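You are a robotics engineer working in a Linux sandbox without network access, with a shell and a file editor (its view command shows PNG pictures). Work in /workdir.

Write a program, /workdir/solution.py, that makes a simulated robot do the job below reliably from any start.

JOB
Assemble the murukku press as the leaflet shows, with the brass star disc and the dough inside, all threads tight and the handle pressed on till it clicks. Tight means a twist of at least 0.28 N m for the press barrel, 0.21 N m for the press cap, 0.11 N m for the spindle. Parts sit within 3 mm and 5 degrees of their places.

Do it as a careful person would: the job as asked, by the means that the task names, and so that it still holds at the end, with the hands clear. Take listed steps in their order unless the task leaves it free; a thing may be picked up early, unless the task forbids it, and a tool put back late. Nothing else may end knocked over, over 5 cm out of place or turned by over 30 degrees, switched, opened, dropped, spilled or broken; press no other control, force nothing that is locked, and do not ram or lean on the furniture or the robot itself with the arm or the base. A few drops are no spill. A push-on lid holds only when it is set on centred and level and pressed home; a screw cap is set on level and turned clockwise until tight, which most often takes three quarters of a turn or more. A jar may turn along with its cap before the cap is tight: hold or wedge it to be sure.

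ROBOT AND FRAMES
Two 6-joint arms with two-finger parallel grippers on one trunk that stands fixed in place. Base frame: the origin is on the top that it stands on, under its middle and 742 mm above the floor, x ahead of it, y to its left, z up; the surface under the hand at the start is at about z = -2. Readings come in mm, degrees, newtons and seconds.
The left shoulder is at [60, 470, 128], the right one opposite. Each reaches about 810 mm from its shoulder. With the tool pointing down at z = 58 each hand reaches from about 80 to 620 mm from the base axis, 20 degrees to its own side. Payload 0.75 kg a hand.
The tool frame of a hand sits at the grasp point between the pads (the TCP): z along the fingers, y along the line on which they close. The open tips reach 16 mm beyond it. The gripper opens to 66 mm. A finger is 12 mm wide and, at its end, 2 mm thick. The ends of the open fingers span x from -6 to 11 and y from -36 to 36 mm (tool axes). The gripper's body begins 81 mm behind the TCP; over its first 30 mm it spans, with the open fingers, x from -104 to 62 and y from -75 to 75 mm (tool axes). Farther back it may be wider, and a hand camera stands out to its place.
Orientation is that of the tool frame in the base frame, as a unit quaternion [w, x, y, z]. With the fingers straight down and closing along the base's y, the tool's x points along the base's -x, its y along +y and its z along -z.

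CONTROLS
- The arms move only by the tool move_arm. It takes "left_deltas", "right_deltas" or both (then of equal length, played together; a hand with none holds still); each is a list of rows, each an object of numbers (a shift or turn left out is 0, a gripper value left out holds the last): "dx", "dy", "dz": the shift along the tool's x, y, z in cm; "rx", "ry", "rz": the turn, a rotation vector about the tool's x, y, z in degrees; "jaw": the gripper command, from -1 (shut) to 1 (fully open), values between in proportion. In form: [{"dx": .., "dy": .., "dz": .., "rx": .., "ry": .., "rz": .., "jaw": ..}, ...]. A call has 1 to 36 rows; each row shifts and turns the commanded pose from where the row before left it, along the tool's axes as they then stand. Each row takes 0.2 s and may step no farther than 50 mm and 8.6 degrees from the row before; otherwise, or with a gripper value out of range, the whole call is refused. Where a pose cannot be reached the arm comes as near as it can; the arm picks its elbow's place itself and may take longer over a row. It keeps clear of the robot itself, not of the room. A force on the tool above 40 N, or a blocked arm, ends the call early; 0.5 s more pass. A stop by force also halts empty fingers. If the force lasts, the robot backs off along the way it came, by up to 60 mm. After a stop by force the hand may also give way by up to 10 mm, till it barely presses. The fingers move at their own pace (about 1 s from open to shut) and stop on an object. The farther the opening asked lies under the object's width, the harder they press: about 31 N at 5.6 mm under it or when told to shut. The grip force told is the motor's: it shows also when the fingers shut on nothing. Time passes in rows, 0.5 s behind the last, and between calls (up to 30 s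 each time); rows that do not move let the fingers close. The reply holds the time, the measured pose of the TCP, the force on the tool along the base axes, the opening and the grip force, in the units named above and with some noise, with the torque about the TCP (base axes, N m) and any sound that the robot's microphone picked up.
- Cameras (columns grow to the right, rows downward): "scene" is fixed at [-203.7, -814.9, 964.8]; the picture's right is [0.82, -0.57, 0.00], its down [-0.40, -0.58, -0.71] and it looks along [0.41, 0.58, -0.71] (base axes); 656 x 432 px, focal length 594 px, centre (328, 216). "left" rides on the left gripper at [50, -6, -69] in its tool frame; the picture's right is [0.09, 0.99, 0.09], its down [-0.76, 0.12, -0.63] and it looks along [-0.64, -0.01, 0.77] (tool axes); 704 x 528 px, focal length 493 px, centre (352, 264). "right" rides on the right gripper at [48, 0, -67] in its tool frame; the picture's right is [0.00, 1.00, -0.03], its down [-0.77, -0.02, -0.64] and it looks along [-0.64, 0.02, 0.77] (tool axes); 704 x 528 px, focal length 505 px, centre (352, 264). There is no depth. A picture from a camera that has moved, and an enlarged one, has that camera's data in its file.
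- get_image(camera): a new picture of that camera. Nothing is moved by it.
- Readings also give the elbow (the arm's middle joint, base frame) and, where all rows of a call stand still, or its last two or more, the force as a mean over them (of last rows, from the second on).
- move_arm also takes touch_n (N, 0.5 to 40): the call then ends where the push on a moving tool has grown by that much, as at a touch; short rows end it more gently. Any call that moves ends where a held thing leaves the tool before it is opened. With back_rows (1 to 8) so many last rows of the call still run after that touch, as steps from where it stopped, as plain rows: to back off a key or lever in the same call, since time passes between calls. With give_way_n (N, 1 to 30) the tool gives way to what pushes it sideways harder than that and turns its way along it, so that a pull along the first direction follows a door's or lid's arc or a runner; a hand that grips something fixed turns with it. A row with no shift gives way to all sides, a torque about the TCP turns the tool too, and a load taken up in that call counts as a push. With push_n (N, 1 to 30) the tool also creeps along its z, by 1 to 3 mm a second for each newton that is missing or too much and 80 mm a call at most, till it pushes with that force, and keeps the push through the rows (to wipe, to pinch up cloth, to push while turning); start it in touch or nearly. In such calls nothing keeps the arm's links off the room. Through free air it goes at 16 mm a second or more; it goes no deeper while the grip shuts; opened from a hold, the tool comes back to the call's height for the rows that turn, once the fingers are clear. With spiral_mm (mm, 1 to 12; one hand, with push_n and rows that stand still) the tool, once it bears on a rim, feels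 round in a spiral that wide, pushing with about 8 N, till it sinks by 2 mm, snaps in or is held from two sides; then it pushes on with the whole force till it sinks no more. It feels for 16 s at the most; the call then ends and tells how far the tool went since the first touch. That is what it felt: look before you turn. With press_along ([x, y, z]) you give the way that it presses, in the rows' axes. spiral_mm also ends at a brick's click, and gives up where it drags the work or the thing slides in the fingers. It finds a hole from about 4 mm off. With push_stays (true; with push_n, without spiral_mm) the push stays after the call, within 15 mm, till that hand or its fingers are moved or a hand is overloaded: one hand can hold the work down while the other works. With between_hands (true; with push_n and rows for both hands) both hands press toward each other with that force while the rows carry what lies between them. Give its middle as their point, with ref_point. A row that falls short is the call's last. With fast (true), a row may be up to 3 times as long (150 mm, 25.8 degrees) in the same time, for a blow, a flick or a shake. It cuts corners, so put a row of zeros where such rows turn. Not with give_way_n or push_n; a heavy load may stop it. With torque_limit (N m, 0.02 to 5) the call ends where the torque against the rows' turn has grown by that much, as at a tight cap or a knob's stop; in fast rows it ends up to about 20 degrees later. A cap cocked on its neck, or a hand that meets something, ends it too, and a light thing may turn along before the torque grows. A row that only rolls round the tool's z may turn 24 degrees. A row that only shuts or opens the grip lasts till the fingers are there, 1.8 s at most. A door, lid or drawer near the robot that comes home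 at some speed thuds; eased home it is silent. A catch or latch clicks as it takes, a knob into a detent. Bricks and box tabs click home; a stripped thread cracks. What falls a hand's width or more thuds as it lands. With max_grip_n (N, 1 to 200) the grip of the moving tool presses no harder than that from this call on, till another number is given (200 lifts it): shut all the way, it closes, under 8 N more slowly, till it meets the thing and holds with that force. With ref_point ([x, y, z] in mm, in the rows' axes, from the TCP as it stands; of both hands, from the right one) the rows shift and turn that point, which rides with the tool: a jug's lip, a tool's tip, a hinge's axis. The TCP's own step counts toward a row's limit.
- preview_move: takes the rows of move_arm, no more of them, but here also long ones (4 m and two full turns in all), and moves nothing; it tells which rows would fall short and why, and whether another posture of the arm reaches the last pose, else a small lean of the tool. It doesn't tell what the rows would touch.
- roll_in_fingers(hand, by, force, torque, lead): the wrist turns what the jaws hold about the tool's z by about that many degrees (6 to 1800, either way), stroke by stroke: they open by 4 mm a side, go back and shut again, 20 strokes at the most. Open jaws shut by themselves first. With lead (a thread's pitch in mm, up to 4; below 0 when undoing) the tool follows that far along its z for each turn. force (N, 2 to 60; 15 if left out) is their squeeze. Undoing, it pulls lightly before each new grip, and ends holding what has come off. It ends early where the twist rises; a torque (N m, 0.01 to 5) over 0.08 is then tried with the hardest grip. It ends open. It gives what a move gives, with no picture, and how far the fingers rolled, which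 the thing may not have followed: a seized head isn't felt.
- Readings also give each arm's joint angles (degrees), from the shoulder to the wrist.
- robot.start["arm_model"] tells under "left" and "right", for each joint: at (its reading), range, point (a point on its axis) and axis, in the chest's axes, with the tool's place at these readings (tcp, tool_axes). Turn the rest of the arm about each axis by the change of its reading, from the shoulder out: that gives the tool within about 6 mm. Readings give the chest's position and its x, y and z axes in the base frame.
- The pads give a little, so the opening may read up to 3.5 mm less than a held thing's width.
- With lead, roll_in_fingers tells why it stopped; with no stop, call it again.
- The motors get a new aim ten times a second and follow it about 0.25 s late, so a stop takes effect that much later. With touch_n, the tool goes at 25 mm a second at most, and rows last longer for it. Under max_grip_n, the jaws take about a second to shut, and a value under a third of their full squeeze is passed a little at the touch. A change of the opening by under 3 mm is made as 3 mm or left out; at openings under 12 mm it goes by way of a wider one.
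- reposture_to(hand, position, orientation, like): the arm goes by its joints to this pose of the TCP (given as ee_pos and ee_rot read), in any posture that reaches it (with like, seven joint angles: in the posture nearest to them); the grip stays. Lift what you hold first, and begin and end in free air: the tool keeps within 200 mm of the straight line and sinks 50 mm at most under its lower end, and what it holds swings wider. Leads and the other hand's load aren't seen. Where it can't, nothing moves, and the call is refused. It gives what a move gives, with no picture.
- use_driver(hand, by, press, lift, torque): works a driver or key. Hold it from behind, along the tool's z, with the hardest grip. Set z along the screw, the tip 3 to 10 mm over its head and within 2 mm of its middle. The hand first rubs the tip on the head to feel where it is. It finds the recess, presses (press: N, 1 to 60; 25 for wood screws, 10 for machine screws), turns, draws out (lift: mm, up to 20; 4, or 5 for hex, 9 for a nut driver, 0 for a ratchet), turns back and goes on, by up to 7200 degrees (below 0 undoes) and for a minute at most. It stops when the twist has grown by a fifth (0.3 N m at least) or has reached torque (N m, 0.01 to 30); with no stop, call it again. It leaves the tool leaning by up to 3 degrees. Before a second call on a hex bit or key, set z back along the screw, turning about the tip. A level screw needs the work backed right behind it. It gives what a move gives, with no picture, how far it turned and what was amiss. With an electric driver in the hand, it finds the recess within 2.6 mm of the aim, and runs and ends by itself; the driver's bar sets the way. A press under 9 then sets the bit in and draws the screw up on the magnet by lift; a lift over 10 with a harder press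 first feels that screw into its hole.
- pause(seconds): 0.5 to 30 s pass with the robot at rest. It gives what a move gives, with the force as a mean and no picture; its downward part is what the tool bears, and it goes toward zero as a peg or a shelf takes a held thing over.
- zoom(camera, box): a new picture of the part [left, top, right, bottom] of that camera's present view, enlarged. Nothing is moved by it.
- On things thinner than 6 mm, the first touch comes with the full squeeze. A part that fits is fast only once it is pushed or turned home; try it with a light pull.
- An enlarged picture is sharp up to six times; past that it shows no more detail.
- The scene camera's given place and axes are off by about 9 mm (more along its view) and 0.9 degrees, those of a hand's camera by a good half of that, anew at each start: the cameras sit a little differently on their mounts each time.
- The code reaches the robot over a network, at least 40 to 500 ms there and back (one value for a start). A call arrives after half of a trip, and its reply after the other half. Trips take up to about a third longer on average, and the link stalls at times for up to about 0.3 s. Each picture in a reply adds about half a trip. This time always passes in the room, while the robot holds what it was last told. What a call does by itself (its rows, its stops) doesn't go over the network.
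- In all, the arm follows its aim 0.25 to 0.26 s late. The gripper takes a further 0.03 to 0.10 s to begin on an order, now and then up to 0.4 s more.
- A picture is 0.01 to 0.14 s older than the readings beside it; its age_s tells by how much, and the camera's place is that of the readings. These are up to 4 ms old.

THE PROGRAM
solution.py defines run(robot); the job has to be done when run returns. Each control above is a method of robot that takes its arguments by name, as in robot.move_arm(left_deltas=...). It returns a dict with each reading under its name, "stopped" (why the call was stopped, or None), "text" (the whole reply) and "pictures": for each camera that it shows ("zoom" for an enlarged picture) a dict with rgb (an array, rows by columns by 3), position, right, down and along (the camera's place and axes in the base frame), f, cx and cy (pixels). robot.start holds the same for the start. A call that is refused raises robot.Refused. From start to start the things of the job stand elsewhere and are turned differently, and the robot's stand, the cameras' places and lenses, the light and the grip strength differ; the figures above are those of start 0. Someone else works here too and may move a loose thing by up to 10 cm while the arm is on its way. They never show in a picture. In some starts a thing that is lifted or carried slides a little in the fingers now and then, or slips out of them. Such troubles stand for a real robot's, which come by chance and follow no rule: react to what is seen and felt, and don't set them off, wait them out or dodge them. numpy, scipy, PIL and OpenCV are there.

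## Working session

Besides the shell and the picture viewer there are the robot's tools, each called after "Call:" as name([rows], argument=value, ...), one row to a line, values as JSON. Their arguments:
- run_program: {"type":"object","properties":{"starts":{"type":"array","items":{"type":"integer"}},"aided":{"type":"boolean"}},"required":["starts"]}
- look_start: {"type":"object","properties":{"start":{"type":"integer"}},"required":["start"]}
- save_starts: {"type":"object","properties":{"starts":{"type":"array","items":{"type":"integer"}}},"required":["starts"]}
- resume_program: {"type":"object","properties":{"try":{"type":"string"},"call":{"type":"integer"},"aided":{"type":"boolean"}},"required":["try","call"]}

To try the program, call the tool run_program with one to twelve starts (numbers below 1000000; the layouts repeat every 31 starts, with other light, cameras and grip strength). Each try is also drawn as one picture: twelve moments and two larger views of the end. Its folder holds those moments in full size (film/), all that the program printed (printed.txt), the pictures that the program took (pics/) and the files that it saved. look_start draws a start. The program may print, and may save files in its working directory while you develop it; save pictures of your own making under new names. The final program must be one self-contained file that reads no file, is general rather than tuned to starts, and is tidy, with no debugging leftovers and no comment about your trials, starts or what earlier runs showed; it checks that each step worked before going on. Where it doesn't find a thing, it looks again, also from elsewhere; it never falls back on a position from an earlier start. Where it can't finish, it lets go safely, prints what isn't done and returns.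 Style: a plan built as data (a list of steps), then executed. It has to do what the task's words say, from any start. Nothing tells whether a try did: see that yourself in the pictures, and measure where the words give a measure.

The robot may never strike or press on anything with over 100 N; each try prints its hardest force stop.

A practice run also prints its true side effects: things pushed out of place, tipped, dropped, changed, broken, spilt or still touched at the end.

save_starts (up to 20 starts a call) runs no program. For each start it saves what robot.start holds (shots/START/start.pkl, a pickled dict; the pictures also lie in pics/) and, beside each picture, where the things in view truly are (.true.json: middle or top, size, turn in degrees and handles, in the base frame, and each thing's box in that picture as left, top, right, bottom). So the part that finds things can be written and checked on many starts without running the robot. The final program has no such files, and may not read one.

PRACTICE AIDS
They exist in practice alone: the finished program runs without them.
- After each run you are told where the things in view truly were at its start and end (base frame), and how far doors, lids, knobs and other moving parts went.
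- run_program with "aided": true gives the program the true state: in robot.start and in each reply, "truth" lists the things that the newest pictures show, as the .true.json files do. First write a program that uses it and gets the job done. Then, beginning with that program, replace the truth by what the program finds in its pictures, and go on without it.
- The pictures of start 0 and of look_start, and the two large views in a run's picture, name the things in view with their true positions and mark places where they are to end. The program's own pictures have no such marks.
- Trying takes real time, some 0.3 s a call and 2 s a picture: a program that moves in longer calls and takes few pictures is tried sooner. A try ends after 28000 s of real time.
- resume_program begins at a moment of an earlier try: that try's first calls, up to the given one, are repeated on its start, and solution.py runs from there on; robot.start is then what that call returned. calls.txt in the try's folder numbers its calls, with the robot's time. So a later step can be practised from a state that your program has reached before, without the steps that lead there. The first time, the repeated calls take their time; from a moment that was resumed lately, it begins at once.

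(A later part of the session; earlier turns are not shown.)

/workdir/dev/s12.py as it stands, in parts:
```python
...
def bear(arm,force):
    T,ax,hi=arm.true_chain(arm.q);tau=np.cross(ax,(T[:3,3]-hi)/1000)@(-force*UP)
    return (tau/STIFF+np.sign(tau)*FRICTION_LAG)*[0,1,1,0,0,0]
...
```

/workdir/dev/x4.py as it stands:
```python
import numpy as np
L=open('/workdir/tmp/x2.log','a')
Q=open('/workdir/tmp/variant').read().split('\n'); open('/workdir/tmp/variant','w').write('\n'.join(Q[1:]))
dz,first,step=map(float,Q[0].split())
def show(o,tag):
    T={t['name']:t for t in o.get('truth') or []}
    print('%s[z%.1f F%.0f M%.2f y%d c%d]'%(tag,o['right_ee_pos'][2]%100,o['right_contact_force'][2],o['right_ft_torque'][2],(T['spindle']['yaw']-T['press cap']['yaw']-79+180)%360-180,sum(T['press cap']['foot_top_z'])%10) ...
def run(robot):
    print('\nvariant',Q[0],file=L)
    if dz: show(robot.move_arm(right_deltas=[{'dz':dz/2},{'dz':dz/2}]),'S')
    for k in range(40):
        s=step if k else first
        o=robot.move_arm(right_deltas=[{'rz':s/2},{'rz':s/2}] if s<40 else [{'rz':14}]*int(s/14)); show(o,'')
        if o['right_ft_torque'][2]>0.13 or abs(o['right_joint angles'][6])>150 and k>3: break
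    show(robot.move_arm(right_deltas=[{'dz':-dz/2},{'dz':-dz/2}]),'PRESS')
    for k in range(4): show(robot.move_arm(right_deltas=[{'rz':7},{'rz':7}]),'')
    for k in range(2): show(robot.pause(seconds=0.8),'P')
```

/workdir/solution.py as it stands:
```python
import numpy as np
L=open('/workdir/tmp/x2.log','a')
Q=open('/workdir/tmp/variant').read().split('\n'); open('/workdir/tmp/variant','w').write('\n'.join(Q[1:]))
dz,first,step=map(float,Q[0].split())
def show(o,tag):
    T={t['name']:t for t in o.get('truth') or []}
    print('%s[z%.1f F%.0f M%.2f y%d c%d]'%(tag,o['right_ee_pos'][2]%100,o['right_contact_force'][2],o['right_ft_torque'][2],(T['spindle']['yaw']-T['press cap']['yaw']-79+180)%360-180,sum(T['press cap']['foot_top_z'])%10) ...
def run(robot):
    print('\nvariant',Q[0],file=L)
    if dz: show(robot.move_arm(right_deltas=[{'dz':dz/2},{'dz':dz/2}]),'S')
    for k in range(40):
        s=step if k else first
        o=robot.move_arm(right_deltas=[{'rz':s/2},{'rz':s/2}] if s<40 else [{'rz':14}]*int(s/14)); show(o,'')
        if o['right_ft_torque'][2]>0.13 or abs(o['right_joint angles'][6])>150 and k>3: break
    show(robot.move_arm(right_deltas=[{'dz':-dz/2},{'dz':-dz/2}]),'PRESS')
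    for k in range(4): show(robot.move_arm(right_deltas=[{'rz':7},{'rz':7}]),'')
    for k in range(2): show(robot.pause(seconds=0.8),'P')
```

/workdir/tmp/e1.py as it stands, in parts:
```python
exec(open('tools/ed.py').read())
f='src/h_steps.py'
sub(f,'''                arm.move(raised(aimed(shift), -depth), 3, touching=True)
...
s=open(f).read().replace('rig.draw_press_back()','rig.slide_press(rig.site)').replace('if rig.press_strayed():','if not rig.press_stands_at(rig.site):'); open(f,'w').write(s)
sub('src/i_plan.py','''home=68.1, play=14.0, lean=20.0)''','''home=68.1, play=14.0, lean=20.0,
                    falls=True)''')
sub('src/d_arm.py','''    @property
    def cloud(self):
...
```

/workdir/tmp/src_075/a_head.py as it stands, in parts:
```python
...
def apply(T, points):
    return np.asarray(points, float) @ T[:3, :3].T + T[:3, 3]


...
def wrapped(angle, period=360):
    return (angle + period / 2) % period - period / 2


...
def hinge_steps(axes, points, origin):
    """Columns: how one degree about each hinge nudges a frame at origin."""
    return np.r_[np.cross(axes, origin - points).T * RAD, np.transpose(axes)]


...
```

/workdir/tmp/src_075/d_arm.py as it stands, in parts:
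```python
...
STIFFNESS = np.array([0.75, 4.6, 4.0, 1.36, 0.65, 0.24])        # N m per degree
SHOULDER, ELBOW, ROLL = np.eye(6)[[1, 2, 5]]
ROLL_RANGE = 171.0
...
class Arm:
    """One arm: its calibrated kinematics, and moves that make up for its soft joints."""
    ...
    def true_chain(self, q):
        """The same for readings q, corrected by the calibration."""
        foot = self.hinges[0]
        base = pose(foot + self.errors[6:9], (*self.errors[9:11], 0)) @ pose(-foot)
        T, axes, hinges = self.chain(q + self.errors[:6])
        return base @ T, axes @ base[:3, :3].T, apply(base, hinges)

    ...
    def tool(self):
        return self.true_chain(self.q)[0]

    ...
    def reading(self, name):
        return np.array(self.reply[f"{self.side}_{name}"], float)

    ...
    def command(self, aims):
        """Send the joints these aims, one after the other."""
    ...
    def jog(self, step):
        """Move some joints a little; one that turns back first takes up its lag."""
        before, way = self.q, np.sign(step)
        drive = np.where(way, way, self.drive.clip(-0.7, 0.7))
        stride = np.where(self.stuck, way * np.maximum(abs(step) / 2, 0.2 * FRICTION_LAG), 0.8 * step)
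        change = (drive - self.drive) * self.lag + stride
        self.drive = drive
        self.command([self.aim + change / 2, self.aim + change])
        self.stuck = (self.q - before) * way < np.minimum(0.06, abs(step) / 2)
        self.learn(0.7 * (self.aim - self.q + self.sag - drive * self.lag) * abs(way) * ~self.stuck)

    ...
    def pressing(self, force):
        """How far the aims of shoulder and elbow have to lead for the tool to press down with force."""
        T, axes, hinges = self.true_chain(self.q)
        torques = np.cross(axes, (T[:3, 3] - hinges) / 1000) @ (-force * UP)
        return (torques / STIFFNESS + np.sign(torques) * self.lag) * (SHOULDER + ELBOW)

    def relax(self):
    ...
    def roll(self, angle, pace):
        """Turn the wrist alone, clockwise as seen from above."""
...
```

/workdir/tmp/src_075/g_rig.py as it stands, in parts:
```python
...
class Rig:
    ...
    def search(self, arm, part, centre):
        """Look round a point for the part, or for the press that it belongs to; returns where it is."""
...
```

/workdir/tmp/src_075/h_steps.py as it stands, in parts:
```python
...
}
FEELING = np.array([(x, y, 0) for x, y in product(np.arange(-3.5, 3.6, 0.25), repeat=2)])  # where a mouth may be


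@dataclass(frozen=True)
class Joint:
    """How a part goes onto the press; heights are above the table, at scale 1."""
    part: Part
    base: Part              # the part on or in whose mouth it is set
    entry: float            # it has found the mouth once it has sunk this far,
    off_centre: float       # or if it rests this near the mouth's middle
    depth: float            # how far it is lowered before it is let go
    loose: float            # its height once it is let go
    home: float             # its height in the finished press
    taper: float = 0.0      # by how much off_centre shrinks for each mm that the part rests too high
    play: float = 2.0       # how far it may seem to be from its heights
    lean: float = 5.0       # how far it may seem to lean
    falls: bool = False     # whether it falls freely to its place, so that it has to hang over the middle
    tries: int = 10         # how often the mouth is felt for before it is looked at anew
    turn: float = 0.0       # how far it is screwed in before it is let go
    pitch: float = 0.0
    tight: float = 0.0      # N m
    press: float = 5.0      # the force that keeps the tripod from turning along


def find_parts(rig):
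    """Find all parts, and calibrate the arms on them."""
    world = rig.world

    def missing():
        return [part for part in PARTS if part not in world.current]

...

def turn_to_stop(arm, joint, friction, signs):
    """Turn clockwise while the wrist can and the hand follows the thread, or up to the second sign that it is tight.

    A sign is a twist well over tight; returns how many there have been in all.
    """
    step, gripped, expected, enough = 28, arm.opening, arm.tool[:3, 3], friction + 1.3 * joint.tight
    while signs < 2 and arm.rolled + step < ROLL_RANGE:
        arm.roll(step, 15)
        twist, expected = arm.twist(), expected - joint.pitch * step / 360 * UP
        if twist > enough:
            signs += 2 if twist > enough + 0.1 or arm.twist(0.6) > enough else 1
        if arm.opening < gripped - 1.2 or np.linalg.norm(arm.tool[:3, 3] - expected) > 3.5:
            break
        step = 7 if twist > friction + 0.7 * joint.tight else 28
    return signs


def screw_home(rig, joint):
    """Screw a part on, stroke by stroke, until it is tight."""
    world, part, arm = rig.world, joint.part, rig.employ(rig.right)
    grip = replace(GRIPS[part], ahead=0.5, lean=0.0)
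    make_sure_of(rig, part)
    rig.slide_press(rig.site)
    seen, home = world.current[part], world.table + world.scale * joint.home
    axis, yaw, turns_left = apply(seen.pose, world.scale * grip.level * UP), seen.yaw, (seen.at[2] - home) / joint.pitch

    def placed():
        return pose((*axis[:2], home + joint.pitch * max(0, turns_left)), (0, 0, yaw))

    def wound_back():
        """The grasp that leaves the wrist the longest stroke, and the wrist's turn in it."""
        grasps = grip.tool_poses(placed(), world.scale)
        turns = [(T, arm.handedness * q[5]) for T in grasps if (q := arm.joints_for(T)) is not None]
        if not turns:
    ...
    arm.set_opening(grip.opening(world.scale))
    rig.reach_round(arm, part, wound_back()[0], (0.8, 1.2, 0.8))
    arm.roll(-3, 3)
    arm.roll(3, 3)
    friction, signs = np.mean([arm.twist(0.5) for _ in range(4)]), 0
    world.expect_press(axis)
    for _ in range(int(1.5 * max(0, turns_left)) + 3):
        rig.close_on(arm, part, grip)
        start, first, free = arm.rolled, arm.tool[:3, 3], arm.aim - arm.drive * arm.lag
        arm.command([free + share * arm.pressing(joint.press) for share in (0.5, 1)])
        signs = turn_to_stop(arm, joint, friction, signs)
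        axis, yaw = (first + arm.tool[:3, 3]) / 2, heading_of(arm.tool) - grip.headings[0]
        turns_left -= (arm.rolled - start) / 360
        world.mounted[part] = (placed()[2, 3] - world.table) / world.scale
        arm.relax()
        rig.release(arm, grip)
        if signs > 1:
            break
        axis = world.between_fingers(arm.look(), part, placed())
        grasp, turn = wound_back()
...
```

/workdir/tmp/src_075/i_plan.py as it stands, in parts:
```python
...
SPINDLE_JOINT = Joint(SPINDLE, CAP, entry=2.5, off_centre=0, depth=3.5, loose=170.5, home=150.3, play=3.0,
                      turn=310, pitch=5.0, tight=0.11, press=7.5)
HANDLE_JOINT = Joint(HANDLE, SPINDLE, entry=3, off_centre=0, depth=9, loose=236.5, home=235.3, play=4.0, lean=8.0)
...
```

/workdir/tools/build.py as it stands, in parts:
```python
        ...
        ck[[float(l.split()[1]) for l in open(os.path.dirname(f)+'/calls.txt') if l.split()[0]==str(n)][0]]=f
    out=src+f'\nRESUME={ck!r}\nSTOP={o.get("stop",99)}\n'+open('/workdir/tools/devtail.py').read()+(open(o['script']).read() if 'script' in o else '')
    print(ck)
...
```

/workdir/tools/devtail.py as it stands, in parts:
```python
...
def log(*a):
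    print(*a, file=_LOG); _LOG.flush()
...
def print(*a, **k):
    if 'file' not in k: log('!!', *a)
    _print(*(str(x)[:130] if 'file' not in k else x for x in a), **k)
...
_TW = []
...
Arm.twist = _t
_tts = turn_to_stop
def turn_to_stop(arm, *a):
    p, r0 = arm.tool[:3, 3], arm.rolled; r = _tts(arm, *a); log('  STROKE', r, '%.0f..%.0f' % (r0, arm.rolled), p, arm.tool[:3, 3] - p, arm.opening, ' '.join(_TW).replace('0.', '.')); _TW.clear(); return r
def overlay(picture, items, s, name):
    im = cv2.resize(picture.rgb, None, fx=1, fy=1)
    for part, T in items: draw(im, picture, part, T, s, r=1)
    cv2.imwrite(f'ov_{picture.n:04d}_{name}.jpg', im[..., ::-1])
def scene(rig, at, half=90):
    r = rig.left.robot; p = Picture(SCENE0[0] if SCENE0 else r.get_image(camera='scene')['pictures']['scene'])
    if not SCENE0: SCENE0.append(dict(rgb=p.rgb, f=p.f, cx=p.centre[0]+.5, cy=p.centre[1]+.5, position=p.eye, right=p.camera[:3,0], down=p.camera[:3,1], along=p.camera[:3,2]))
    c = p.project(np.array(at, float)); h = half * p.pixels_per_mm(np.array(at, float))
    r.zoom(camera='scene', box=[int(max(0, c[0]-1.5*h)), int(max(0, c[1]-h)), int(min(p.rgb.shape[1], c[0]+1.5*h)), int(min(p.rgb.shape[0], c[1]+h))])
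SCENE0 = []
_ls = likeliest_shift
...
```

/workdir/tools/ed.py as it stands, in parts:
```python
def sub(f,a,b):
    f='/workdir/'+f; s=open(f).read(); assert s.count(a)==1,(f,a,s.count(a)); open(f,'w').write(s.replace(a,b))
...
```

```bash
cd /workdir && cat tmp/x2.log
```

```text
variant -1.6 28 28
S[z16.7 F-6 M-0.04 y45 c7] [z16.4 F-5 M0.02 y19 c6] [z16.1 F-3 M0.20 y2 c7] PRESS[z15.7 F23 M0.05 y2 c6] [z15.7 F17 M0.06 y-12 c6] [z15.5 F11 M0.01 y-26 c6] [z14.3 F11 M0.26 y-29 c6] [z13.3 F12 M0.37 y-29 c6] P[z13.3 F14 M0.33 y-28 c6] P[z13.3 F13 M0.27 y-28 c6] 
variant -1.2 14 28
S[z16.7 F-2 M-0.03 y44 c7] [z16.6 F-1 M0.04 y31 c7] [z16.0 F0 M0.20 y6 c7] PRESS[z15.6 F24 M0.07 y5 c6] [z15.4 F15 M0.07 y-9 c6] [z15.2 F15 M0.01 y-23 c6] [z14.6 F17 M0.22 y-30 c6] [z13.6 F17 M0.21 y-30 c6] P[z13.6 F19 M0.11 y-30 c6] P[z13.6 F18 M0.12 y-30 c6] 
variant -1.0 21 28
S[z16.6 F-0 M-0.04 y44 c7] [z16.3 F-1 M0.05 y24 c7] [z15.9 F0 M0.06 y-4 c8] [z15.4 F1 M0.24 y-31 c6] PRESS[z15.0 F22 M0.09 y-31 c6] [z13.2 F14 M0.35 y-31 c6] [z12.6 F12 M0.33 y-31 c6] [z11.9 F7 M0.25 y-31 c6] [z11.4 F18 M0.25 y-31 c6] P[z11.3 F19 M0.27 y-31 c6] P[z11.3 F18 M0.23 y-31 c6] 
```

```bash
cd /workdir && cat > tools/deeps.py <<'EOF'
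import re,glob,os,sys
rows=[]
for d in sorted(glob.glob('runs/'+(sys.argv[1] if len(sys.argv)>1 else '')+'*')):
    f=d+'/log.txt'
    if not os.path.exists(f): continue
    t=open(f).read()
    m=re.search(r'===== 10 .*?(===== 11|\Z)',t,re.S)
    if not m or 'INSPECT spindle' not in m[0]: continue
    def last(name,txt=t):
        x=re.findall(r'INSPECT %s proud (\S+) tilt (\S+)'%name,txt); return '%5s/%4s'%x[-1] if x else '    -     '
    sc=re.findall(r' s (\d\.\d+) table',t)[-1]
    S=re.findall(r'STROKE (\d) (\S+)\.\.(\S+) .*\] [\d.]+ (.*)',m[0])
    tot=sum(float(b)-float(a) for _,a,b,_ in S)
    de=re.findall(r'DOUGHEND (.*)',t)
    rows.append((float(last('spindle',m[0]).split('/')[0]),os.path.basename(d)[:3]+'_'+d.split('start')[1],sc,'spi',last('spindle',m[0]),'han',last('handle'),'cap',last('cap'),'pis',last('piston'),'dou',last('dough'),(de or [''])[-1].replace('.',''),'%d'%tot,'%.1f'%(tot/72/float(sc)),S[-1][3][-30:]))
for r in sorted(rows): print(*r[1:])
EOF
python tools/deeps.py
```

```text
Traceback (most recent call last):
  File "/workdir/tools/deeps.py", line 15, in <module>
    rows.append((float(last('spindle',m[0]).split('/')[0]),os.path.basename(d)[:3]+'_'+d.split('start')[1],sc,'spi',last('spindle',m[0]),'han',last('handle'),'cap',last('cap'),'pis',last('piston'),'dou',last('dough'),(de or [''])[-1].replace('.',''),'%d'%tot,'%.1f'%(tot/72/float(sc)),S[-1][3][-30:]))
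                                                                                                                                                                                                                                                                                             ~^^^^
IndexError: list index out of range
```

```bash
cd /workdir && sed -i "s/    tot=sum/    if not S: continue\n    tot=sum/" tools/deeps.py && python tools/deeps.py
```

```text
068_112 0.943 spi -1.91/ 0.2 han     -      cap -0.43/ 0.5 pis -0.01/ 0.2 dou  2.54/ 2.0 [ -1   1 -13] 1591 23.4 .03 .29
068_108 0.942 spi -1.28/ 0.2 han -1.10/ 1.4 cap  0.04/ 0.4 pis  0.68/ 0.1 dou  2.66/ 1.8 [  1  -1 -13] 1537 22.7 04 .04 .05 .08 .03 .07 .09 .31
073_130 1.028 spi -1.06/ 0.2 han -0.49/ 1.4 cap -0.24/ 0.5 pis  0.35/ 0.4 dou  2.46/ 2.0 [  0   1 -14] 1468 19.8 2 .03 .04 .05 .17 .30 m.15 .42
074_136 1.075 spi -0.02/ 0.3 han  0.69/ 2.3 cap -0.31/ 0.4 pis -0.11/ 0.5 dou  2.46/ 2.1 [  0  -1 -15] 1116 14.4 .08 .11 .05 .08 .08 .07 .42
068_114 1.076 spi  0.22/ 0.4 han  1.76/ 1.9 cap -1.48/ 0.3 pis  0.31/ 0.3 dou  2.68/ 1.7 [  1   0 -14] 1067 13.8 .04 .06 .02 .32
068_110 1.047 spi  0.32/ 0.4 han  1.79/ 1.0 cap -0.29/ 0.6 pis  0.45/ 0.1 dou  0.75/ 0.6 [  1   0 -14] 1453 19.3 .05 .04 .03 -.04 .06 .08 .27
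068_113 1.074 spi  0.39/ 0.1 han     -      cap  0.05/ 0.4 pis  0.38/ 0.3 dou  2.99/ 1.6 [  0  -1 -15] 1199 15.5 .01 .44
068_109 1.039 spi  0.56/ 0.2 han  1.24/ 1.2 cap -0.20/ 0.5 pis  0.21/ 0.2 dou  3.02/ 1.7 [  1  -1 -14] 1432 19.1 .04 .04 .05 .07 .03 .23 m.22
073_133 0.957 spi  0.77/ 0.7 han  0.87/ 1.1 cap  0.61/ 0.7 pis  0.74/ 0.2 dou  2.41/ 2.3 [  0  -1 -13] 1339 19.4 .04 .07 .06 .33
073_132 0.967 spi  0.92/ 0.1 han  0.88/ 0.8 cap -0.06/ 0.3 pis  0.47/ 0.3 dou  1.24/ 0.9 [ -1   0 -13] 1286 18.5 .25 m.23
073_128 1.065 spi  1.11/ 0.4 han  1.49/ 2.4 cap  0.22/ 0.7 pis  0.58/ 0.1 dou  2.05/ 2.9 [  1  -1 -15] 1383 18.0 05 .06 .05 .06 .03 .09 .07 .31
073_135 1.078 spi  1.11/ 0.3 han     -      cap  0.08/ 0.4 pis  0.53/ 0.4 dou  0.81/ 6.5 [  1   0 -15] 1255 16.2 .38
074_131 1.028 spi  1.11/ 0.2 han  1.62/ 1.2 cap  0.47/ 0.7 pis  0.70/ 0.1 dou  2.19/ 6.2 [  0  -4 -14] 1396 18.9 .03 .03 .01 .00 .05 .36
```

```bash
cd /workdir && printf -- "-1.6 7 28\n-1.4 20 28\n-1.2 8 28\n-1.2 35 28\n-1.4 11 28\n-1.8 17 28\n" > tmp/variant; cp dev/x4.py solution.py; rm -f tmp/x2.log
```

```text
(no output)
```

Call:
resume_program(try="068_start108", call=611, aided=true)

```text
start 108: the program ran to its end; ended at 1033 s after 11 calls; force stops 0; side effects: press spindle is still touched; picture: runs/093_start108/film.png
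truly, at the start (base frame, mm): press tripod middle [353.0, -91.0, 28.0], turned 41.0 degrees; star disc middle [271.0, 166.0, 5.0], turned -69.0 degrees; dough roll middle [356.0, 295.0, 23.0], turned 139.0 degrees; press barrel middle [381.0, 208.0, 36.0], turned -159.0 degrees; press cap middle [382.0, -337.0, 8.0], turned 164.0 degrees; spindle middle [370.0, -404.0, 42.0], turned -76.0 degrees; wooden handle middle [294.0, -395.0, 4.0], turned -84.0 degrees; disc tray middle [326.0, 227.0, -3.0], turned -79.0 degrees; murukku press leaflet middle [587.0, -66.0, 124.0], turned -89.0 degrees; noodle disc middle [251.0, 267.0, 5.0], turned -79.0 degrees; spindle tray middle [326.0, -363.0, 8.0], turned -102.0 degrees
truly, at the end (base frame, mm): press tripod middle [178.0, -66.0, 28.0], turned -30.0 degrees; press barrel middle [169.0, -81.0, 97.0], turned 39.0 degrees; press cap middle [169.0, -81.0, 143.0], turned -87.0 degrees; spindle middle [169.0, -81.0, 180.0], turned -37.0 degrees; wooden handle middle [294.0, -395.0, 4.0], turned -84.0 degrees; noodle disc middle [252.0, 269.0, 5.0], turned -80.0 degrees; disc tray middle [327.0, 228.0, -3.0], turned -80.0 degrees; spindle tray middle [326.0, -363.0, 8.0], turned -102.0 degrees; murukku press leaflet middle [587.0, -66.0, 124.0], turned -89.0 degrees
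```

Call:
resume_program(try="068_start108", call=611, aided=true)

```text
start 108: the program ran to its end; ended at 1032 s after 10 calls; force stops 0; side effects: press spindle is still touched; picture: runs/094_start108/film.png
truly, at the start (base frame, mm): press tripod middle [353.0, -91.0, 28.0], turned 41.0 degrees; star disc middle [271.0, 166.0, 5.0], turned -69.0 degrees; dough roll middle [356.0, 295.0, 23.0], turned 139.0 degrees; press barrel middle [381.0, 208.0, 36.0], turned -159.0 degrees; press cap middle [382.0, -337.0, 8.0], turned 164.0 degrees; spindle middle [370.0, -404.0, 42.0], turned -76.0 degrees; wooden handle middle [294.0, -395.0, 4.0], turned -84.0 degrees; disc tray middle [326.0, 227.0, -3.0], turned -79.0 degrees; murukku press leaflet middle [587.0, -66.0, 124.0], turned -89.0 degrees; noodle disc middle [251.0, 267.0, 5.0], turned -79.0 degrees; spindle tray middle [326.0, -363.0, 8.0], turned -102.0 degrees
truly, at the end (base frame, mm): press tripod middle [179.0, -66.0, 28.0], turned -25.0 degrees; press barrel middle [172.0, -81.0, 97.0], turned 44.0 degrees; press cap middle [172.0, -81.0, 143.0], turned -82.0 degrees; spindle middle [172.0, -81.0, 180.0], turned -32.0 degrees; wooden handle middle [294.0, -395.0, 4.0], turned -84.0 degrees; noodle disc middle [252.0, 269.0, 5.0], turned -80.0 degrees; disc tray middle [327.0, 228.0, -3.0], turned -80.0 degrees; spindle tray middle [326.0, -363.0, 8.0], turned -102.0 degrees; murukku press leaflet middle [587.0, -66.0, 124.0], turned -89.0 degrees
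```

Call:
resume_program(try="068_start108", call=611, aided=true)

```text
start 108: the program ran to its end; ended at 1035 s after 12 calls; force stops 0; side effects: press spindle is still touched; picture: runs/095_start108/film.png
truly, at the start (base frame, mm): press tripod middle [353.0, -91.0, 28.0], turned 41.0 degrees; star disc middle [271.0, 166.0, 5.0], turned -69.0 degrees; dough roll middle [356.0, 295.0, 23.0], turned 139.0 degrees; press barrel middle [381.0, 208.0, 36.0], turned -159.0 degrees; press cap middle [382.0, -337.0, 8.0], turned 164.0 degrees; spindle middle [370.0, -404.0, 42.0], turned -76.0 degrees; wooden handle middle [294.0, -395.0, 4.0], turned -84.0 degrees; disc tray middle [326.0, 227.0, -3.0], turned -79.0 degrees; murukku press leaflet middle [587.0, -66.0, 124.0], turned -89.0 degrees; noodle disc middle [251.0, 267.0, 5.0], turned -79.0 degrees; spindle tray middle [326.0, -363.0, 8.0], turned -102.0 degrees
truly, at the end (base frame, mm): press tripod middle [178.0, -65.0, 28.0], turned -27.0 degrees; press barrel middle [171.0, -80.0, 97.0], turned 42.0 degrees; press cap middle [171.0, -80.0, 143.0], turned -84.0 degrees; spindle middle [171.0, -80.0, 180.0], turned -35.0 degrees; wooden handle middle [294.0, -395.0, 4.0], turned -84.0 degrees; noodle disc middle [252.0, 269.0, 5.0], turned -80.0 degrees; disc tray middle [327.0, 228.0, -3.0], turned -80.0 degrees; spindle tray middle [326.0, -363.0, 8.0], turned -102.0 degrees; murukku press leaflet middle [587.0, -66.0, 124.0], turned -89.0 degrees
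```

Call:
resume_program(try="068_start108", call=611, aided=true)

```text
start 108: the program ran to its end; ended at 1031 s after 9 calls; force stops 0; side effects: press spindle is still touched; picture: runs/096_start108/film.png
truly, at the start (base frame, mm): press tripod middle [353.0, -91.0, 28.0], turned 41.0 degrees; star disc middle [271.0, 166.0, 5.0], turned -69.0 degrees; dough roll middle [356.0, 295.0, 23.0], turned 139.0 degrees; press barrel middle [381.0, 208.0, 36.0], turned -159.0 degrees; press cap middle [382.0, -337.0, 8.0], turned 164.0 degrees; spindle middle [370.0, -404.0, 42.0], turned -76.0 degrees; wooden handle middle [294.0, -395.0, 4.0], turned -84.0 degrees; disc tray middle [326.0, 227.0, -3.0], turned -79.0 degrees; murukku press leaflet middle [587.0, -66.0, 124.0], turned -89.0 degrees; noodle disc middle [251.0, 267.0, 5.0], turned -79.0 degrees; spindle tray middle [326.0, -363.0, 8.0], turned -102.0 degrees
truly, at the end (base frame, mm): press tripod middle [178.0, -63.0, 28.0], turned -23.0 degrees; press barrel middle [171.0, -79.0, 97.0], turned 47.0 degrees; press cap middle [171.0, -79.0, 143.0], turned -79.0 degrees; spindle middle [171.0, -79.0, 180.0], turned -30.0 degrees; wooden handle middle [294.0, -395.0, 4.0], turned -84.0 degrees; noodle disc middle [252.0, 269.0, 5.0], turned -80.0 degrees; disc tray middle [327.0, 228.0, -3.0], turned -80.0 degrees; spindle tray middle [326.0, -363.0, 8.0], turned -102.0 degrees; murukku press leaflet middle [587.0, -66.0, 124.0], turned -89.0 degrees
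```

Call:
resume_program(try="068_start108", call=611, aided=true)

```text
start 108: the program ran to its end; ended at 1033 s after 10 calls; force stops 0; side effects: press spindle is still touched; picture: runs/097_start108/film.png
truly, at the start (base frame, mm): press tripod middle [353.0, -91.0, 28.0], turned 41.0 degrees; star disc middle [271.0, 166.0, 5.0], turned -69.0 degrees; dough roll middle [356.0, 295.0, 23.0], turned 139.0 degrees; press barrel middle [381.0, 208.0, 36.0], turned -159.0 degrees; press cap middle [382.0, -337.0, 8.0], turned 164.0 degrees; spindle middle [370.0, -404.0, 42.0], turned -76.0 degrees; wooden handle middle [294.0, -395.0, 4.0], turned -84.0 degrees; disc tray middle [326.0, 227.0, -3.0], turned -79.0 degrees; murukku press leaflet middle [587.0, -66.0, 124.0], turned -89.0 degrees; noodle disc middle [251.0, 267.0, 5.0], turned -79.0 degrees; spindle tray middle [326.0, -363.0, 8.0], turned -102.0 degrees
truly, at the end (base frame, mm): press tripod middle [179.0, -66.0, 28.0], turned -25.0 degrees; press barrel middle [172.0, -82.0, 97.0], turned 44.0 degrees; press cap middle [172.0, -82.0, 143.0], turned -81.0 degrees; spindle middle [172.0, -82.0, 180.0], turned -31.0 degrees; wooden handle middle [294.0, -395.0, 4.0], turned -84.0 degrees; noodle disc middle [252.0, 269.0, 5.0], turned -80.0 degrees; disc tray middle [327.0, 228.0, -3.0], turned -80.0 degrees; spindle tray middle [326.0, -363.0, 8.0], turned -102.0 degrees; murukku press leaflet middle [587.0, -66.0, 124.0], turned -89.0 degrees
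```

Call:
resume_program(try="068_start108", call=611, aided=true)

```text
start 108: the program ran to its end; ended at 1033 s after 10 calls; force stops 0; side effects: press spindle is still touched; picture: runs/098_start108/film.png
truly, at the start (base frame, mm): press tripod middle [353.0, -91.0, 28.0], turned 41.0 degrees; star disc middle [271.0, 166.0, 5.0], turned -69.0 degrees; dough roll middle [356.0, 295.0, 23.0], turned 139.0 degrees; press barrel middle [381.0, 208.0, 36.0], turned -159.0 degrees; press cap middle [382.0, -337.0, 8.0], turned 164.0 degrees; spindle middle [370.0, -404.0, 42.0], turned -76.0 degrees; wooden handle middle [294.0, -395.0, 4.0], turned -84.0 degrees; disc tray middle [326.0, 227.0, -3.0], turned -79.0 degrees; murukku press leaflet middle [587.0, -66.0, 124.0], turned -89.0 degrees; noodle disc middle [251.0, 267.0, 5.0], turned -79.0 degrees; spindle tray middle [326.0, -363.0, 8.0], turned -102.0 degrees
truly, at the end (base frame, mm): press tripod middle [179.0, -68.0, 28.0], turned -27.0 degrees; press barrel middle [171.0, -83.0, 97.0], turned 42.0 degrees; press cap middle [171.0, -83.0, 143.0], turned -84.0 degrees; spindle middle [171.0, -83.0, 180.0], turned -34.0 degrees; wooden handle middle [294.0, -395.0, 4.0], turned -84.0 degrees; noodle disc middle [252.0, 269.0, 5.0], turned -80.0 degrees; disc tray middle [327.0, 228.0, -3.0], turned -80.0 degrees; spindle tray middle [326.0, -363.0, 8.0], turned -102.0 degrees; murukku press leaflet middle [587.0, -66.0, 124.0], turned -89.0 degrees
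```

```bash
cd /workdir && cat tmp/x2.log
```

```text
variant -1.6 7 28
S[z16.7 F-6 M-0.04 y45 c7] [z16.4 F-5 M0.05 y40 c6] [z16.4 F-4 M0.10 y12 c7] [z16.2 F-2 M0.26 y1 c7] PRESS[z15.7 F23 M0.08 y0 c6] [z15.5 F23 M0.02 y-15 c6] [z15.3 F17 M0.03 y-28 c6] [z14.1 F19 M0.20 y-29 c6] [z13.1 F16 M0.28 y-29 c6] P[z13.1 F13 M0.24 y-29 c6] P[z13.1 F14 M0.21 y-29 c6] 
variant -1.4 20 28
S[z16.7 F-4 M-0.03 y44 c7] [z16.2 F-3 M0.04 y27 c6] [z16.2 F0 M0.21 y2 c7] PRESS[z15.8 F23 M0.07 y2 c6] [z15.5 F17 M0.04 y-12 c6] [z15.3 F15 M0.04 y-26 c6] [z14.3 F15 M0.34 y-30 c6] [z13.4 F20 M0.27 y-30 c6] P[z13.4 F20 M0.24 y-30 c6] P[z13.4 F19 M0.22 y-29 c6] 
variant -1.2 8 28
S[z16.7 F-2 M-0.03 y44 c7] [z16.6 F-4 M0.04 y37 c7] [z16.0 F0 M0.13 y10 c7] [z15.8 F1 M0.08 y-3 c6] [z15.6 F3 M0.22 y-18 c7] PRESS[z15.2 F23 M0.03 y-19 c6] [z14.9 F16 M0.30 y-30 c6] [z13.6 F21 M0.20 y-30 c6] [z12.6 F14 M0.30 y-30 c6] [z11.9 F12 M0.35 y-30 c6] P[z11.9 F12 M0.31 y-30 c6] P[z11.9 F12 M0.24 y-30 c6] 
variant -1.2 35 28
S[z16.7 F-2 M-0.03 y44 c7] [z16.4 F-4 M0.14 y10 c8] PRESS[z15.7 F22 M0.05 y10 c6] [z15.5 F24 M0.07 y-4 c6] [z15.3 F14 M0.04 y-18 c6] [z15.0 F11 M0.17 y-30 c6] [z14.0 F18 M0.29 y-30 c6] P[z13.9 F15 M0.25 y-30 c6] P[z13.9 F15 M0.24 y-30 c6] 
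variant -1.4 11 28
S[z16.7 F-4 M-0.03 y44 c7] [z16.6 F-6 M0.05 y34 c7] [z16.0 F-0 M0.17 y8 c7] PRESS[z15.7 F24 M0.07 y8 c6] [z15.5 F16 M0.04 y-6 c6] [z15.3 F14 M-0.01 y-20 c6] [z14.8 F14 M0.21 y-29 c6] [z13.9 F14 M0.27 y-29 c6] P[z13.8 F13 M0.24 y-29 c6] P[z13.8 F16 M0.23 y-29 c6] 
variant -1.8 17 28
S[z16.8 F-9 M-0.03 y45 c7] [z16.6 F-8 M0.04 y31 c7] [z16.6 F-7 M0.22 y5 c8] PRESS[z15.8 F23 M0.06 y4 c6] [z15.5 F22 M0.08 y-10 c6] [z15.3 F22 M0.04 y-24 c6] [z14.3 F10 M0.25 y-29 c6] [z13.3 F13 M0.21 y-29 c6] P[z13.3 F13 M0.20 y-29 c6] P[z13.3 F15 M0.14 y-29 c6] 
```

```bash
cd /workdir && cat tools/ed.py; cat > tmp/e.py <<'EOF'
import sys; sys.path.insert(0,'tools')
from ed import *
def rep(f,a,b):
    s=open(f).read(); assert s.count(a)==1,(f,a,s.count(a)); open(f,'w').write(s.replace(a,b))
rep('src/d_arm.py','''        """How far the aims of shoulder and elbow have to lead for the tool to press down with force."""
        T, axes, hinges = self.true_chain(self.q)
        torques = np.cross(axes, (T[:3, 3] - hinges) / 1000) @ (-force * UP)
        return (torques / STIFFNESS + np.sign(torques) * self.lag) * (SHOULDER + ELBOW)
''','''        """How far the aims of shoulder and elbow have to lead for the sinking tool to press down with force."""
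        T, axes, hinges = self.true_chain(self.q)
        levers = np.cross(axes, (T[:3, 3] - hinges) / 1000) @ -UP
        return (force * levers / STIFFNESS + np.sign(levers) * self.lag) * (SHOULDER + ELBOW)

    def sinking(self, depth):
        """How far the joints turn as the tool sinks a little."""
        T, axes, hinges = self.true_chain(self.q)
        return np.linalg.lstsq(hinge_steps(axes, hinges, T[:3, 3]), (0, 0, -depth, 0, 0, 0), rcond=None)[0]

    def shift_aim(self, change):
        self.command([self.aim + change / 2, self.aim + change])
''')
rep('src/d_arm.py','''        self.command([self.aim + change / 2, self.aim + change])
        self.stuck''','''        self.shift_aim(change)
        self.stuck''')
s=open('src/h_steps.py').read()
a,b=s.index('def turn_to_stop'),s.index('def screw_home')
s=s[:a]+'''def stroke(arm, joint, friction):
    """Turn clockwise step by step, while the wrist can and the hand follows the thread; yields each twist."""
    step, gripped, expected = SCREW_STEP, arm.opening, arm.tool[:3, 3]
    while arm.rolled + step < ROLL_RANGE:
        arm.roll(step, 15)
        twist, expected = arm.twist() - friction, expected - joint.pitch * step / 360 * UP
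        yield twist
        if arm.opening < gripped - 1.2 or np.linalg.norm(arm.tool[:3, 3] - expected) > 3.5:
            return
        step = SCREW_STEP / 4 if twist > joint.snug else SCREW_STEP


def turn_to_stop(arm, joint, friction, signs, pull):
    """Make a stroke, up to the second sign that the part is tight; returns how many there have been in all.

    A sign is a twist well over tight. With pull, the hand holds the part back until it is snug, and only then presses.
    """
    twists, lead, enough = stroke(arm, joint, friction), arm.drive * arm.lag, 1.3 * joint.tight
    if pull:
        arm.shift_aim(arm.pressing(-pull) - lead)
        lead = arm.pressing(-pull)
        for twist in twists:
            if twist > joint.snug:
                break
            arm.shift_aim(arm.sinking(joint.pitch * SCREW_STEP / 360))
        else:
            return signs
    arm.shift_aim(arm.pressing(joint.press) - lead)
    for twist in twists:
        if twist > enough:
            signs += 2 if twist > enough + 0.1 or arm.twist(0.6) - friction > enough else 1
        if signs > 1:
            break
    return signs


'''+s[b:]
open('src/h_steps.py','w').write(s)
rep('src/h_steps.py','''        start, first, free = arm.rolled, arm.tool[:3, 3], arm.aim - arm.drive * arm.lag
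        arm.command([free + share * arm.pressing(joint.press) for share in (0.5, 1)])
        signs = turn_to_stop(arm, joint, friction, signs)
''','''        start, first, nearly_home = arm.rolled, arm.tool[:3, 3], -0.4 < turns_left < 1.6 and not signs
        signs = turn_to_stop(arm, joint, friction, signs, joint.pull * nearly_home)
''')
rep('src/h_steps.py','''    seen, home = world.current[part], world.table + world.scale * joint.home
    axis, yaw, turns_left = apply(seen.pose, world.scale * grip.level * UP), seen.yaw, (seen.at[2] - home) / joint.pitch
''','''    seen, home, pitch = world.current[part], world.table + world.scale * joint.home, world.scale * joint.pitch
    axis, yaw, turns_left = apply(seen.pose, world.scale * grip.level * UP), seen.yaw, (seen.at[2] - home) / pitch
''')
rep('src/h_steps.py','home + joint.pitch * max(0, turns_left)','home + pitch * max(0, turns_left)')
rep('src/h_steps.py','''from turning along

''','''from turning along
    pull: float = 0.0       # the force that holds it back near its end, so that it does not run on into the dough

    @property
    def snug(self):
        """The twist that shows that the part has begun to bear."""
        return 0.7 * self.tight

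''')
rep('src/h_steps.py','''# where a mouth may be
''','''# where a mouth may be
SCREW_STEP = 28     # the turn between two readings of the twist
''')
rep('src/i_plan.py','press=7.5)','press=7.5, pull=7.0)')
rep('tools/devtail.py',"_tts = turn_to_stop\n","""_tts = turn_to_stop
_stk = stroke
def stroke(arm, joint, friction):
    for t in _stk(arm, joint, friction):
        T = arm.robot.truth
        if joint.pull and 'spindle' in T and 'press cap' in T: log('  TR z %.1f F %.0f tw %.2f y %d cap %d %s' % (arm.tool[2, 3], arm.reading('contact_force')[2], t, wrapped(T['spindle']['yaw'] - T['press cap']['yaw']), T['press cap']['yaw'], T['press cap']['centre']))
        yield t
_prs = Arm.pressing
def _p(self, force):
    if not _TW or _TW[-1] != 'F%g' % force: _TW.append('F%g' % force)
    return _prs(self, force)
Arm.pressing = _p
""")
EOF
python tmp/e.py; grep -n "stroke" src/*.py | grep -v '"""'; ls runs/068_start1{08,12,14}/ck_*s9* runs/073_start130/ck_*s9* runs/074_start136/ck_*s9*; python tools/build.py dev ck='068_start108/ck_*_s9*,068_start112/ck_*_s9*,073_start130/ck_*_s9*' stop=11
```

```text
def sub(f,a,b):
    f='/workdir/'+f; s=open(f).read(); assert s.count(a)==1,(f,a,s.count(a)); open(f,'w').write(s.replace(a,b))
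def between(f,a,b,new):
    f='/workdir/'+f; s=open(f).read(); i=s.index(a); j=s.index(b,i) if b else len(s); open(f,'w').write(s[:i]+new+s[j:])
src/h_steps.py:205:def stroke(arm, joint, friction):
src/h_steps.py:222:    twists, lead, enough = stroke(arm, joint, friction), arm.drive * arm.lag, 1.3 * joint.tight
runs/068_start108/ck_0520_s9.pkl
runs/068_start112/ck_0563_s9.pkl
runs/068_start114/ck_0645_s9.pkl
runs/073_start130/ck_0674_s9.pkl
runs/074_start136/ck_0746_s9.pkl
{910.5: '/workdir/runs/068_start108/ck_0520_s9.pkl', 983.7: '/workdir/runs/068_start112/ck_0563_s9.pkl', 1333.0: '/workdir/runs/073_start130/ck_0674_s9.pkl'}
```

Call:
resume_program(try="068_start108", call=520, aided=true)

```text
start 108: the program ran to its end; ended at 1038 s after 104 calls; force stops 0; side effects: none; picture: runs/099_start108/film.png
truly, at the start (base frame, mm): press tripod middle [353.0, -91.0, 28.0], turned 41.0 degrees; star disc middle [271.0, 166.0, 5.0], turned -69.0 degrees; dough roll middle [356.0, 295.0, 23.0], turned 139.0 degrees; press barrel middle [381.0, 208.0, 36.0], turned -159.0 degrees; press cap middle [382.0, -337.0, 8.0], turned 164.0 degrees; spindle middle [370.0, -404.0, 42.0], turned -76.0 degrees; wooden handle middle [294.0, -395.0, 4.0], turned -84.0 degrees; disc tray middle [326.0, 227.0, -3.0], turned -79.0 degrees; murukku press leaflet middle [587.0, -66.0, 124.0], turned -89.0 degrees; noodle disc middle [251.0, 267.0, 5.0], turned -79.0 degrees; spindle tray middle [326.0, -363.0, 8.0], turned -102.0 degrees
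truly, at the end (base frame, mm): press tripod middle [178.0, -63.0, 28.0], turned -23.0 degrees; press barrel middle [171.0, -79.0, 97.0], turned 46.0 degrees; press cap middle [171.0, -79.0, 143.0], turned -79.0 degrees; spindle middle [171.0, -79.0, 180.0], turned -30.0 degrees; wooden handle middle [294.0, -395.0, 4.0], turned -84.0 degrees; noodle disc middle [252.0, 269.0, 5.0], turned -80.0 degrees; disc tray middle [327.0, 228.0, -3.0], turned -80.0 degrees; spindle tray middle [326.0, -363.0, 8.0], turned -102.0 degrees
ok 624 calls; real 224 s
```

Call:
resume_program(try="068_start112", call=563, aided=true)

```text
start 112: the program ran to its end; ended at 1131 s after 126 calls; force stops 0; side effects: none; picture: runs/100_start112/film.png
truly, at the start (base frame, mm): press tripod middle [358.0, -22.0, 27.0], turned 108.0 degrees; star disc middle [188.0, 195.0, 5.0], turned 137.0 degrees; dough roll middle [250.0, 343.0, 23.0], turned -16.0 degrees; piston middle [230.0, -297.0, 6.0], turned 20.0 degrees; press barrel middle [291.0, 263.0, 35.0], turned -161.0 degrees; press cap middle [364.0, -287.0, 7.0], turned 85.0 degrees; spindle middle [358.0, -379.0, 41.0], turned 19.0 degrees; wooden handle middle [246.0, -388.0, 3.0], turned 136.0 degrees; disc tray middle [223.0, 265.0, -3.0], turned -63.0 degrees; noodle disc middle [144.0, 279.0, 5.0], turned -63.0 degrees; murukku press leaflet middle [549.0, 24.0, 124.0], turned -84.0 degrees; spindle tray middle [305.0, -330.0, 7.0], turned -83.0 degrees
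truly, at the end (base frame, mm): press tripod middle [153.0, -78.0, 27.0], turned 158.0 degrees; press barrel middle [160.0, -63.0, 96.0], turned -41.0 degrees; press cap middle [160.0, -63.0, 143.0], turned -18.0 degrees; spindle middle [160.0, -63.0, 179.0], turned -35.0 degrees; wooden handle middle [246.0, -388.0, 3.0], turned 136.0 degrees; disc tray middle [223.0, 265.0, -3.0], turned -63.0 degrees; noodle disc middle [144.0, 279.0, 5.0], turned -63.0 degrees; spindle tray middle [305.0, -330.0, 7.0], turned -83.0 degrees; murukku press leaflet middle [549.0, 24.0, 124.0], turned -84.0 degrees
ok 689 calls; real 236 s
```

Call:
resume_program(try="073_start130", call=674, aided=true)

```text
start 130: the program ran to its end; ended at 1483 s after 116 calls; force stops 0; side effects: none; picture: runs/101_start130/film.png
truly, at the start (base frame, mm): press tripod middle [190.0, -39.0, 30.0], turned 92.0 degrees; star disc middle [108.0, 168.0, 5.0], turned -129.0 degrees; dough roll middle [255.0, 248.0, 25.0], turned -33.0 degrees; piston middle [259.0, -277.0, 7.0], turned -14.0 degrees; press barrel middle [246.0, 128.0, 38.0], turned 174.0 degrees; press cap middle [409.0, -247.0, 8.0], turned 70.0 degrees; spindle middle [418.0, -325.0, 45.0], turned 145.0 degrees; wooden handle middle [320.0, -343.0, 4.0], turned -179.0 degrees; murukku press leaflet middle [537.0, 44.0, 123.0], turned -76.0 degrees; disc tray middle [181.0, 202.0, -3.0], turned -102.0 degrees; spindle tray middle [353.0, -296.0, 8.0], turned -77.0 degrees; noodle disc middle [128.0, 268.0, 5.0], turned -102.0 degrees
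truly, at the end (base frame, mm): press tripod middle [137.0, -99.0, 30.0], turned 139.0 degrees; press barrel middle [149.0, -85.0, 105.0], turned -127.0 degrees; press cap middle [149.0, -85.0, 156.0], turned 144.0 degrees; spindle middle [149.0, -85.0, 196.0], turned 117.0 degrees; wooden handle middle [320.0, -343.0, 4.0], turned -179.0 degrees; noodle disc middle [128.0, 268.0, 5.0], turned -102.0 degrees; disc tray middle [181.0, 202.0, -3.0], turned -102.0 degrees; murukku press leaflet middle [537.0, 44.0, 123.0], turned -76.0 degrees; spindle tray middle [353.0, -296.0, 8.0], turned -77.0 degrees
ok 790 calls; real 255 s
```

```bash
cd /workdir; for r in 099 100 101; do echo "## $r"; grep -h "STROKE\|INSPECT\|!!\|Error" runs/${r}_*/log.txt | cut -c1-200; grep -h " TR " runs/${r}_*/log.txt | tail -10; done
```

```text
## 099
  STROKE 0 -151..157 [167.81 -81.19 231.48] [ 0.08  0.18 -4.74] 21.6 m.03 m-.01 m.03 m.03 F7.5 .06 .01 .04 .04 .08 .05 .07 .01 .03 .01 .03
  STROKE 0 -158..149 [167.12 -81.05 231.29] [ 0.97 -0.62 -4.74] 21.6 F7.5 .03 .03 .02 .05 .06 .04 .02 .05 .05 .04 .04
  STROKE 0 -151..157 [167.84 -79.86 226.66] [-0.37 -1.34 -4.31] 21.6 F7.5 -.01 .05 .04 .06 .05 .01 .04 .02 .02 .04 .07
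  STROKE 0 -158..156 [167.72 -81.04 221.88] [ 0.06 -0.22 -4.44] 21.6 F-7 .04 .07 .12 F7.5 .06 .06 .03 .02 .04 .06 .04 .06 .05
  STROKE 2 -159..-69 [167.75 -81.15 217.5 ] [ 0.32 -0.19 -2.34] 21.6 F-7 .11 F7.5 .02 -.03 .28
  INSPECT spindle proud 0.85 tilt 0.1 [167.89 -81.48 134.31] moved [-0.02 -0.24] vs truth (array([-3.15, -2.37,  1.31]), 0) tripod yaw -23.0
!! ok 624 calls; real 224 s
  TR z 219.2 F 14 tw 0.00 y -103 cap -79 [171.0, -79.0, 143.0]
  TR z 218.8 F 11 tw 0.02 y -131 cap -79 [171.0, -79.0, 143.0]
  TR z 218.7 F 12 tw 0.04 y -160 cap -79 [171.0, -79.0, 143.0]
  TR z 218.3 F 7 tw 0.02 y 172 cap -79 [171.0, -79.0, 143.0]
  TR z 217.9 F 12 tw 0.04 y 144 cap -79 [171.0, -79.0, 143.0]
  TR z 217.4 F 12 tw 0.03 y 116 cap -79 [171.0, -79.0, 143.0]
  TR z 217.3 F -0 tw 0.09 y 89 cap -79 [171.0, -79.0, 143.0]
  TR z 216.9 F 20 tw -0.00 y 82 cap -79 [171.0, -79.0, 143.0]
  TR z 216.4 F 11 tw -0.05 y 54 cap -79 [171.0, -79.0, 143.0]
  TR z 215.2 F 11 tw 0.26 y 49 cap -79 [171.0, -79.0, 143.0]
## 100
  STROKE 0 -158..150 [151.52 -57.5  234.01] [ 0.68 -0.16 -4.11] 21.5 m.07 m.05 m.04 m.08 F7.5 .03 .05 .07 .12 .05 .05 .07 .00 .08 .06 .05
  STROKE 0 -150..157 [151.84 -57.16 230.31] [ 0.33 -0.3  -4.59] 21.5 F7.5 .07 .02 .05 .08 .06 .04 .02 .05 .06 .04 .07
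  STROKE 0 -158..93 [150.93 -59.03 225.81] [ 4.51  0.31 -3.71] 21.5 F7.5 .08 .13 .05 .07 .05 .06 .05 .03 .03
  STROKE 0 -161..91 [152.85 -59.94 223.5 ] [ 3.76  0.2  -2.69] 21.5 F-7 .06 .02 .04 .02 .06 .02 .00 .07 .04
  STROKE 2 -165..150 [155.05 -61.28 221.47] [ 1.21 -0.48 -6.05] 21.5 F-7 .01 .04 .09 .05 .06 .06 .03 .11 .23 F7.5 .06 .12 .24 m.22
  INSPECT spindle proud 0.14 tilt 0.2 [156.04 -61.61 133.48] moved [ 0.38 -0.09] vs truth (array([-3.99,  1.56,  0.48]), 0) tripod yaw 158.0
!! ok 689 calls; real 236 s
  TR z 220.5 F -0 tw 0.03 y -176 cap -17 [160.0, -62.0, 143.0]
  TR z 220.4 F -1 tw -0.01 y 156 cap -17 [160.0, -62.0, 143.0]
  TR z 219.9 F 0 tw 0.00 y 128 cap -17 [160.0, -62.0, 143.0]
  TR z 219.7 F -0 tw 0.00 y 101 cap -17 [160.0, -62.0, 143.0]
  TR z 219.2 F 0 tw -0.03 y 73 cap -17 [160.0, -62.0, 143.0]
  TR z 219.0 F 0 tw 0.05 y 45 cap -18 [160.0, -62.0, 143.0]
  TR z 218.8 F 4 tw 0.17 y 18 cap -18 [160.0, -62.0, 143.0]
  TR z 218.4 F 15 tw 0.00 y 11 cap -18 [160.0, -63.0, 143.0]
  TR z 218.0 F 15 tw 0.06 y -17 cap -18 [160.0, -63.0, 143.0]
  TR z 215.5 F 6 tw 0.18 y -17 cap -18 [160.0, -63.0, 143.0]
## 101
  STROKE 0 -152..156 [157.22 -82.94 252.28] [ 0.95 -0.18 -4.85] 23.5 m.01 m.02 m.04 m.03 F7.5 .07 .08 .07 .06 .08 .02 .06 .03 .02 .06 .04
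  STROKE 0 -159..148 [158.01 -82.62 251.24] [-0.12  0.39 -4.72] 23.5 F7.5 .04 .09 .05 .08 .07 .07 .07 .04 .05 .04 .06
  STROKE 0 -152..155 [157.7  -82.84 243.92] [ 0.21  0.02 -4.52] 23.8 F7.5 .07 .01 .03 .06 .01 .06 .06 .06 .08 .03 .03
  STROKE 0 -160..148 [157.61 -82.69 241.52] [ 0.23  0.13 -3.93] 23.5 F-7 .04 .07 .06 .05 .06 .05 .06 .09 .06 .05 -.01
  STROKE 2 -153..-63 [157.49 -82.88 236.46] [-0.53  0.94 -1.27] 23.8 F-7 .08 .33 F7.5 .08 .41
  INSPECT spindle proud 0.87 tilt 0.4 [158.3  -83.21 146.73] moved [ 1.07 -0.79] vs truth (array([9.  , 1.93, 1.73]), 0) tripod yaw 139.0
!! ok 790 calls; real 255 s
  TR z 239.4 F 1 tw 0.03 y -176 cap 148 [149.0, -85.0, 156.0]
  TR z 239.0 F 0 tw 0.03 y 156 cap 148 [149.0, -85.0, 156.0]
  TR z 238.5 F 5 tw 0.06 y 128 cap 148 [149.0, -85.0, 156.0]
  TR z 238.1 F -1 tw 0.04 y 100 cap 148 [149.0, -85.0, 156.0]
  TR z 238.0 F -0 tw 0.03 y 72 cap 148 [149.0, -84.0, 156.0]
  TR z 237.6 F 0 tw -0.03 y 44 cap 148 [149.0, -84.0, 156.0]
  TR z 236.2 F -1 tw 0.06 y 16 cap 148 [149.0, -85.0, 156.0]
  TR z 236.3 F -0 tw 0.31 y -2 cap 147 [149.0, -85.0, 156.0]
  TR z 235.9 F 14 tw 0.06 y -10 cap 147 [149.0, -85.0, 156.0]
  TR z 235.2 F 6 tw 0.39 y -27 cap 144 [149.0, -85.0, 156.0]
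```

```bash
cd /workdir && python - <<'EOF'
import sys; sys.path.insert(0,'tools')
from ed import *
sub('src/h_steps.py','''            if twist > joint.snug:
                break''','''            if twist > joint.tight:
                break''')
sub('src/h_steps.py','twist > joint.snug else','twist > 0.7 * joint.tight else')
sub('src/h_steps.py','''
    @property
    def snug(self):
        """The twist that shows that the part has begun to bear."""
        return 0.7 * self.tight
''','')
sub('src/h_steps.py','until it is snug, and','until it bears, and')
EOF
python tools/build.py dev; df -h /workdir | tail -1; du -sh runs
```

```text
{}
/dev/vda        252G   11G   71G  13% /
8.4G	runs
```

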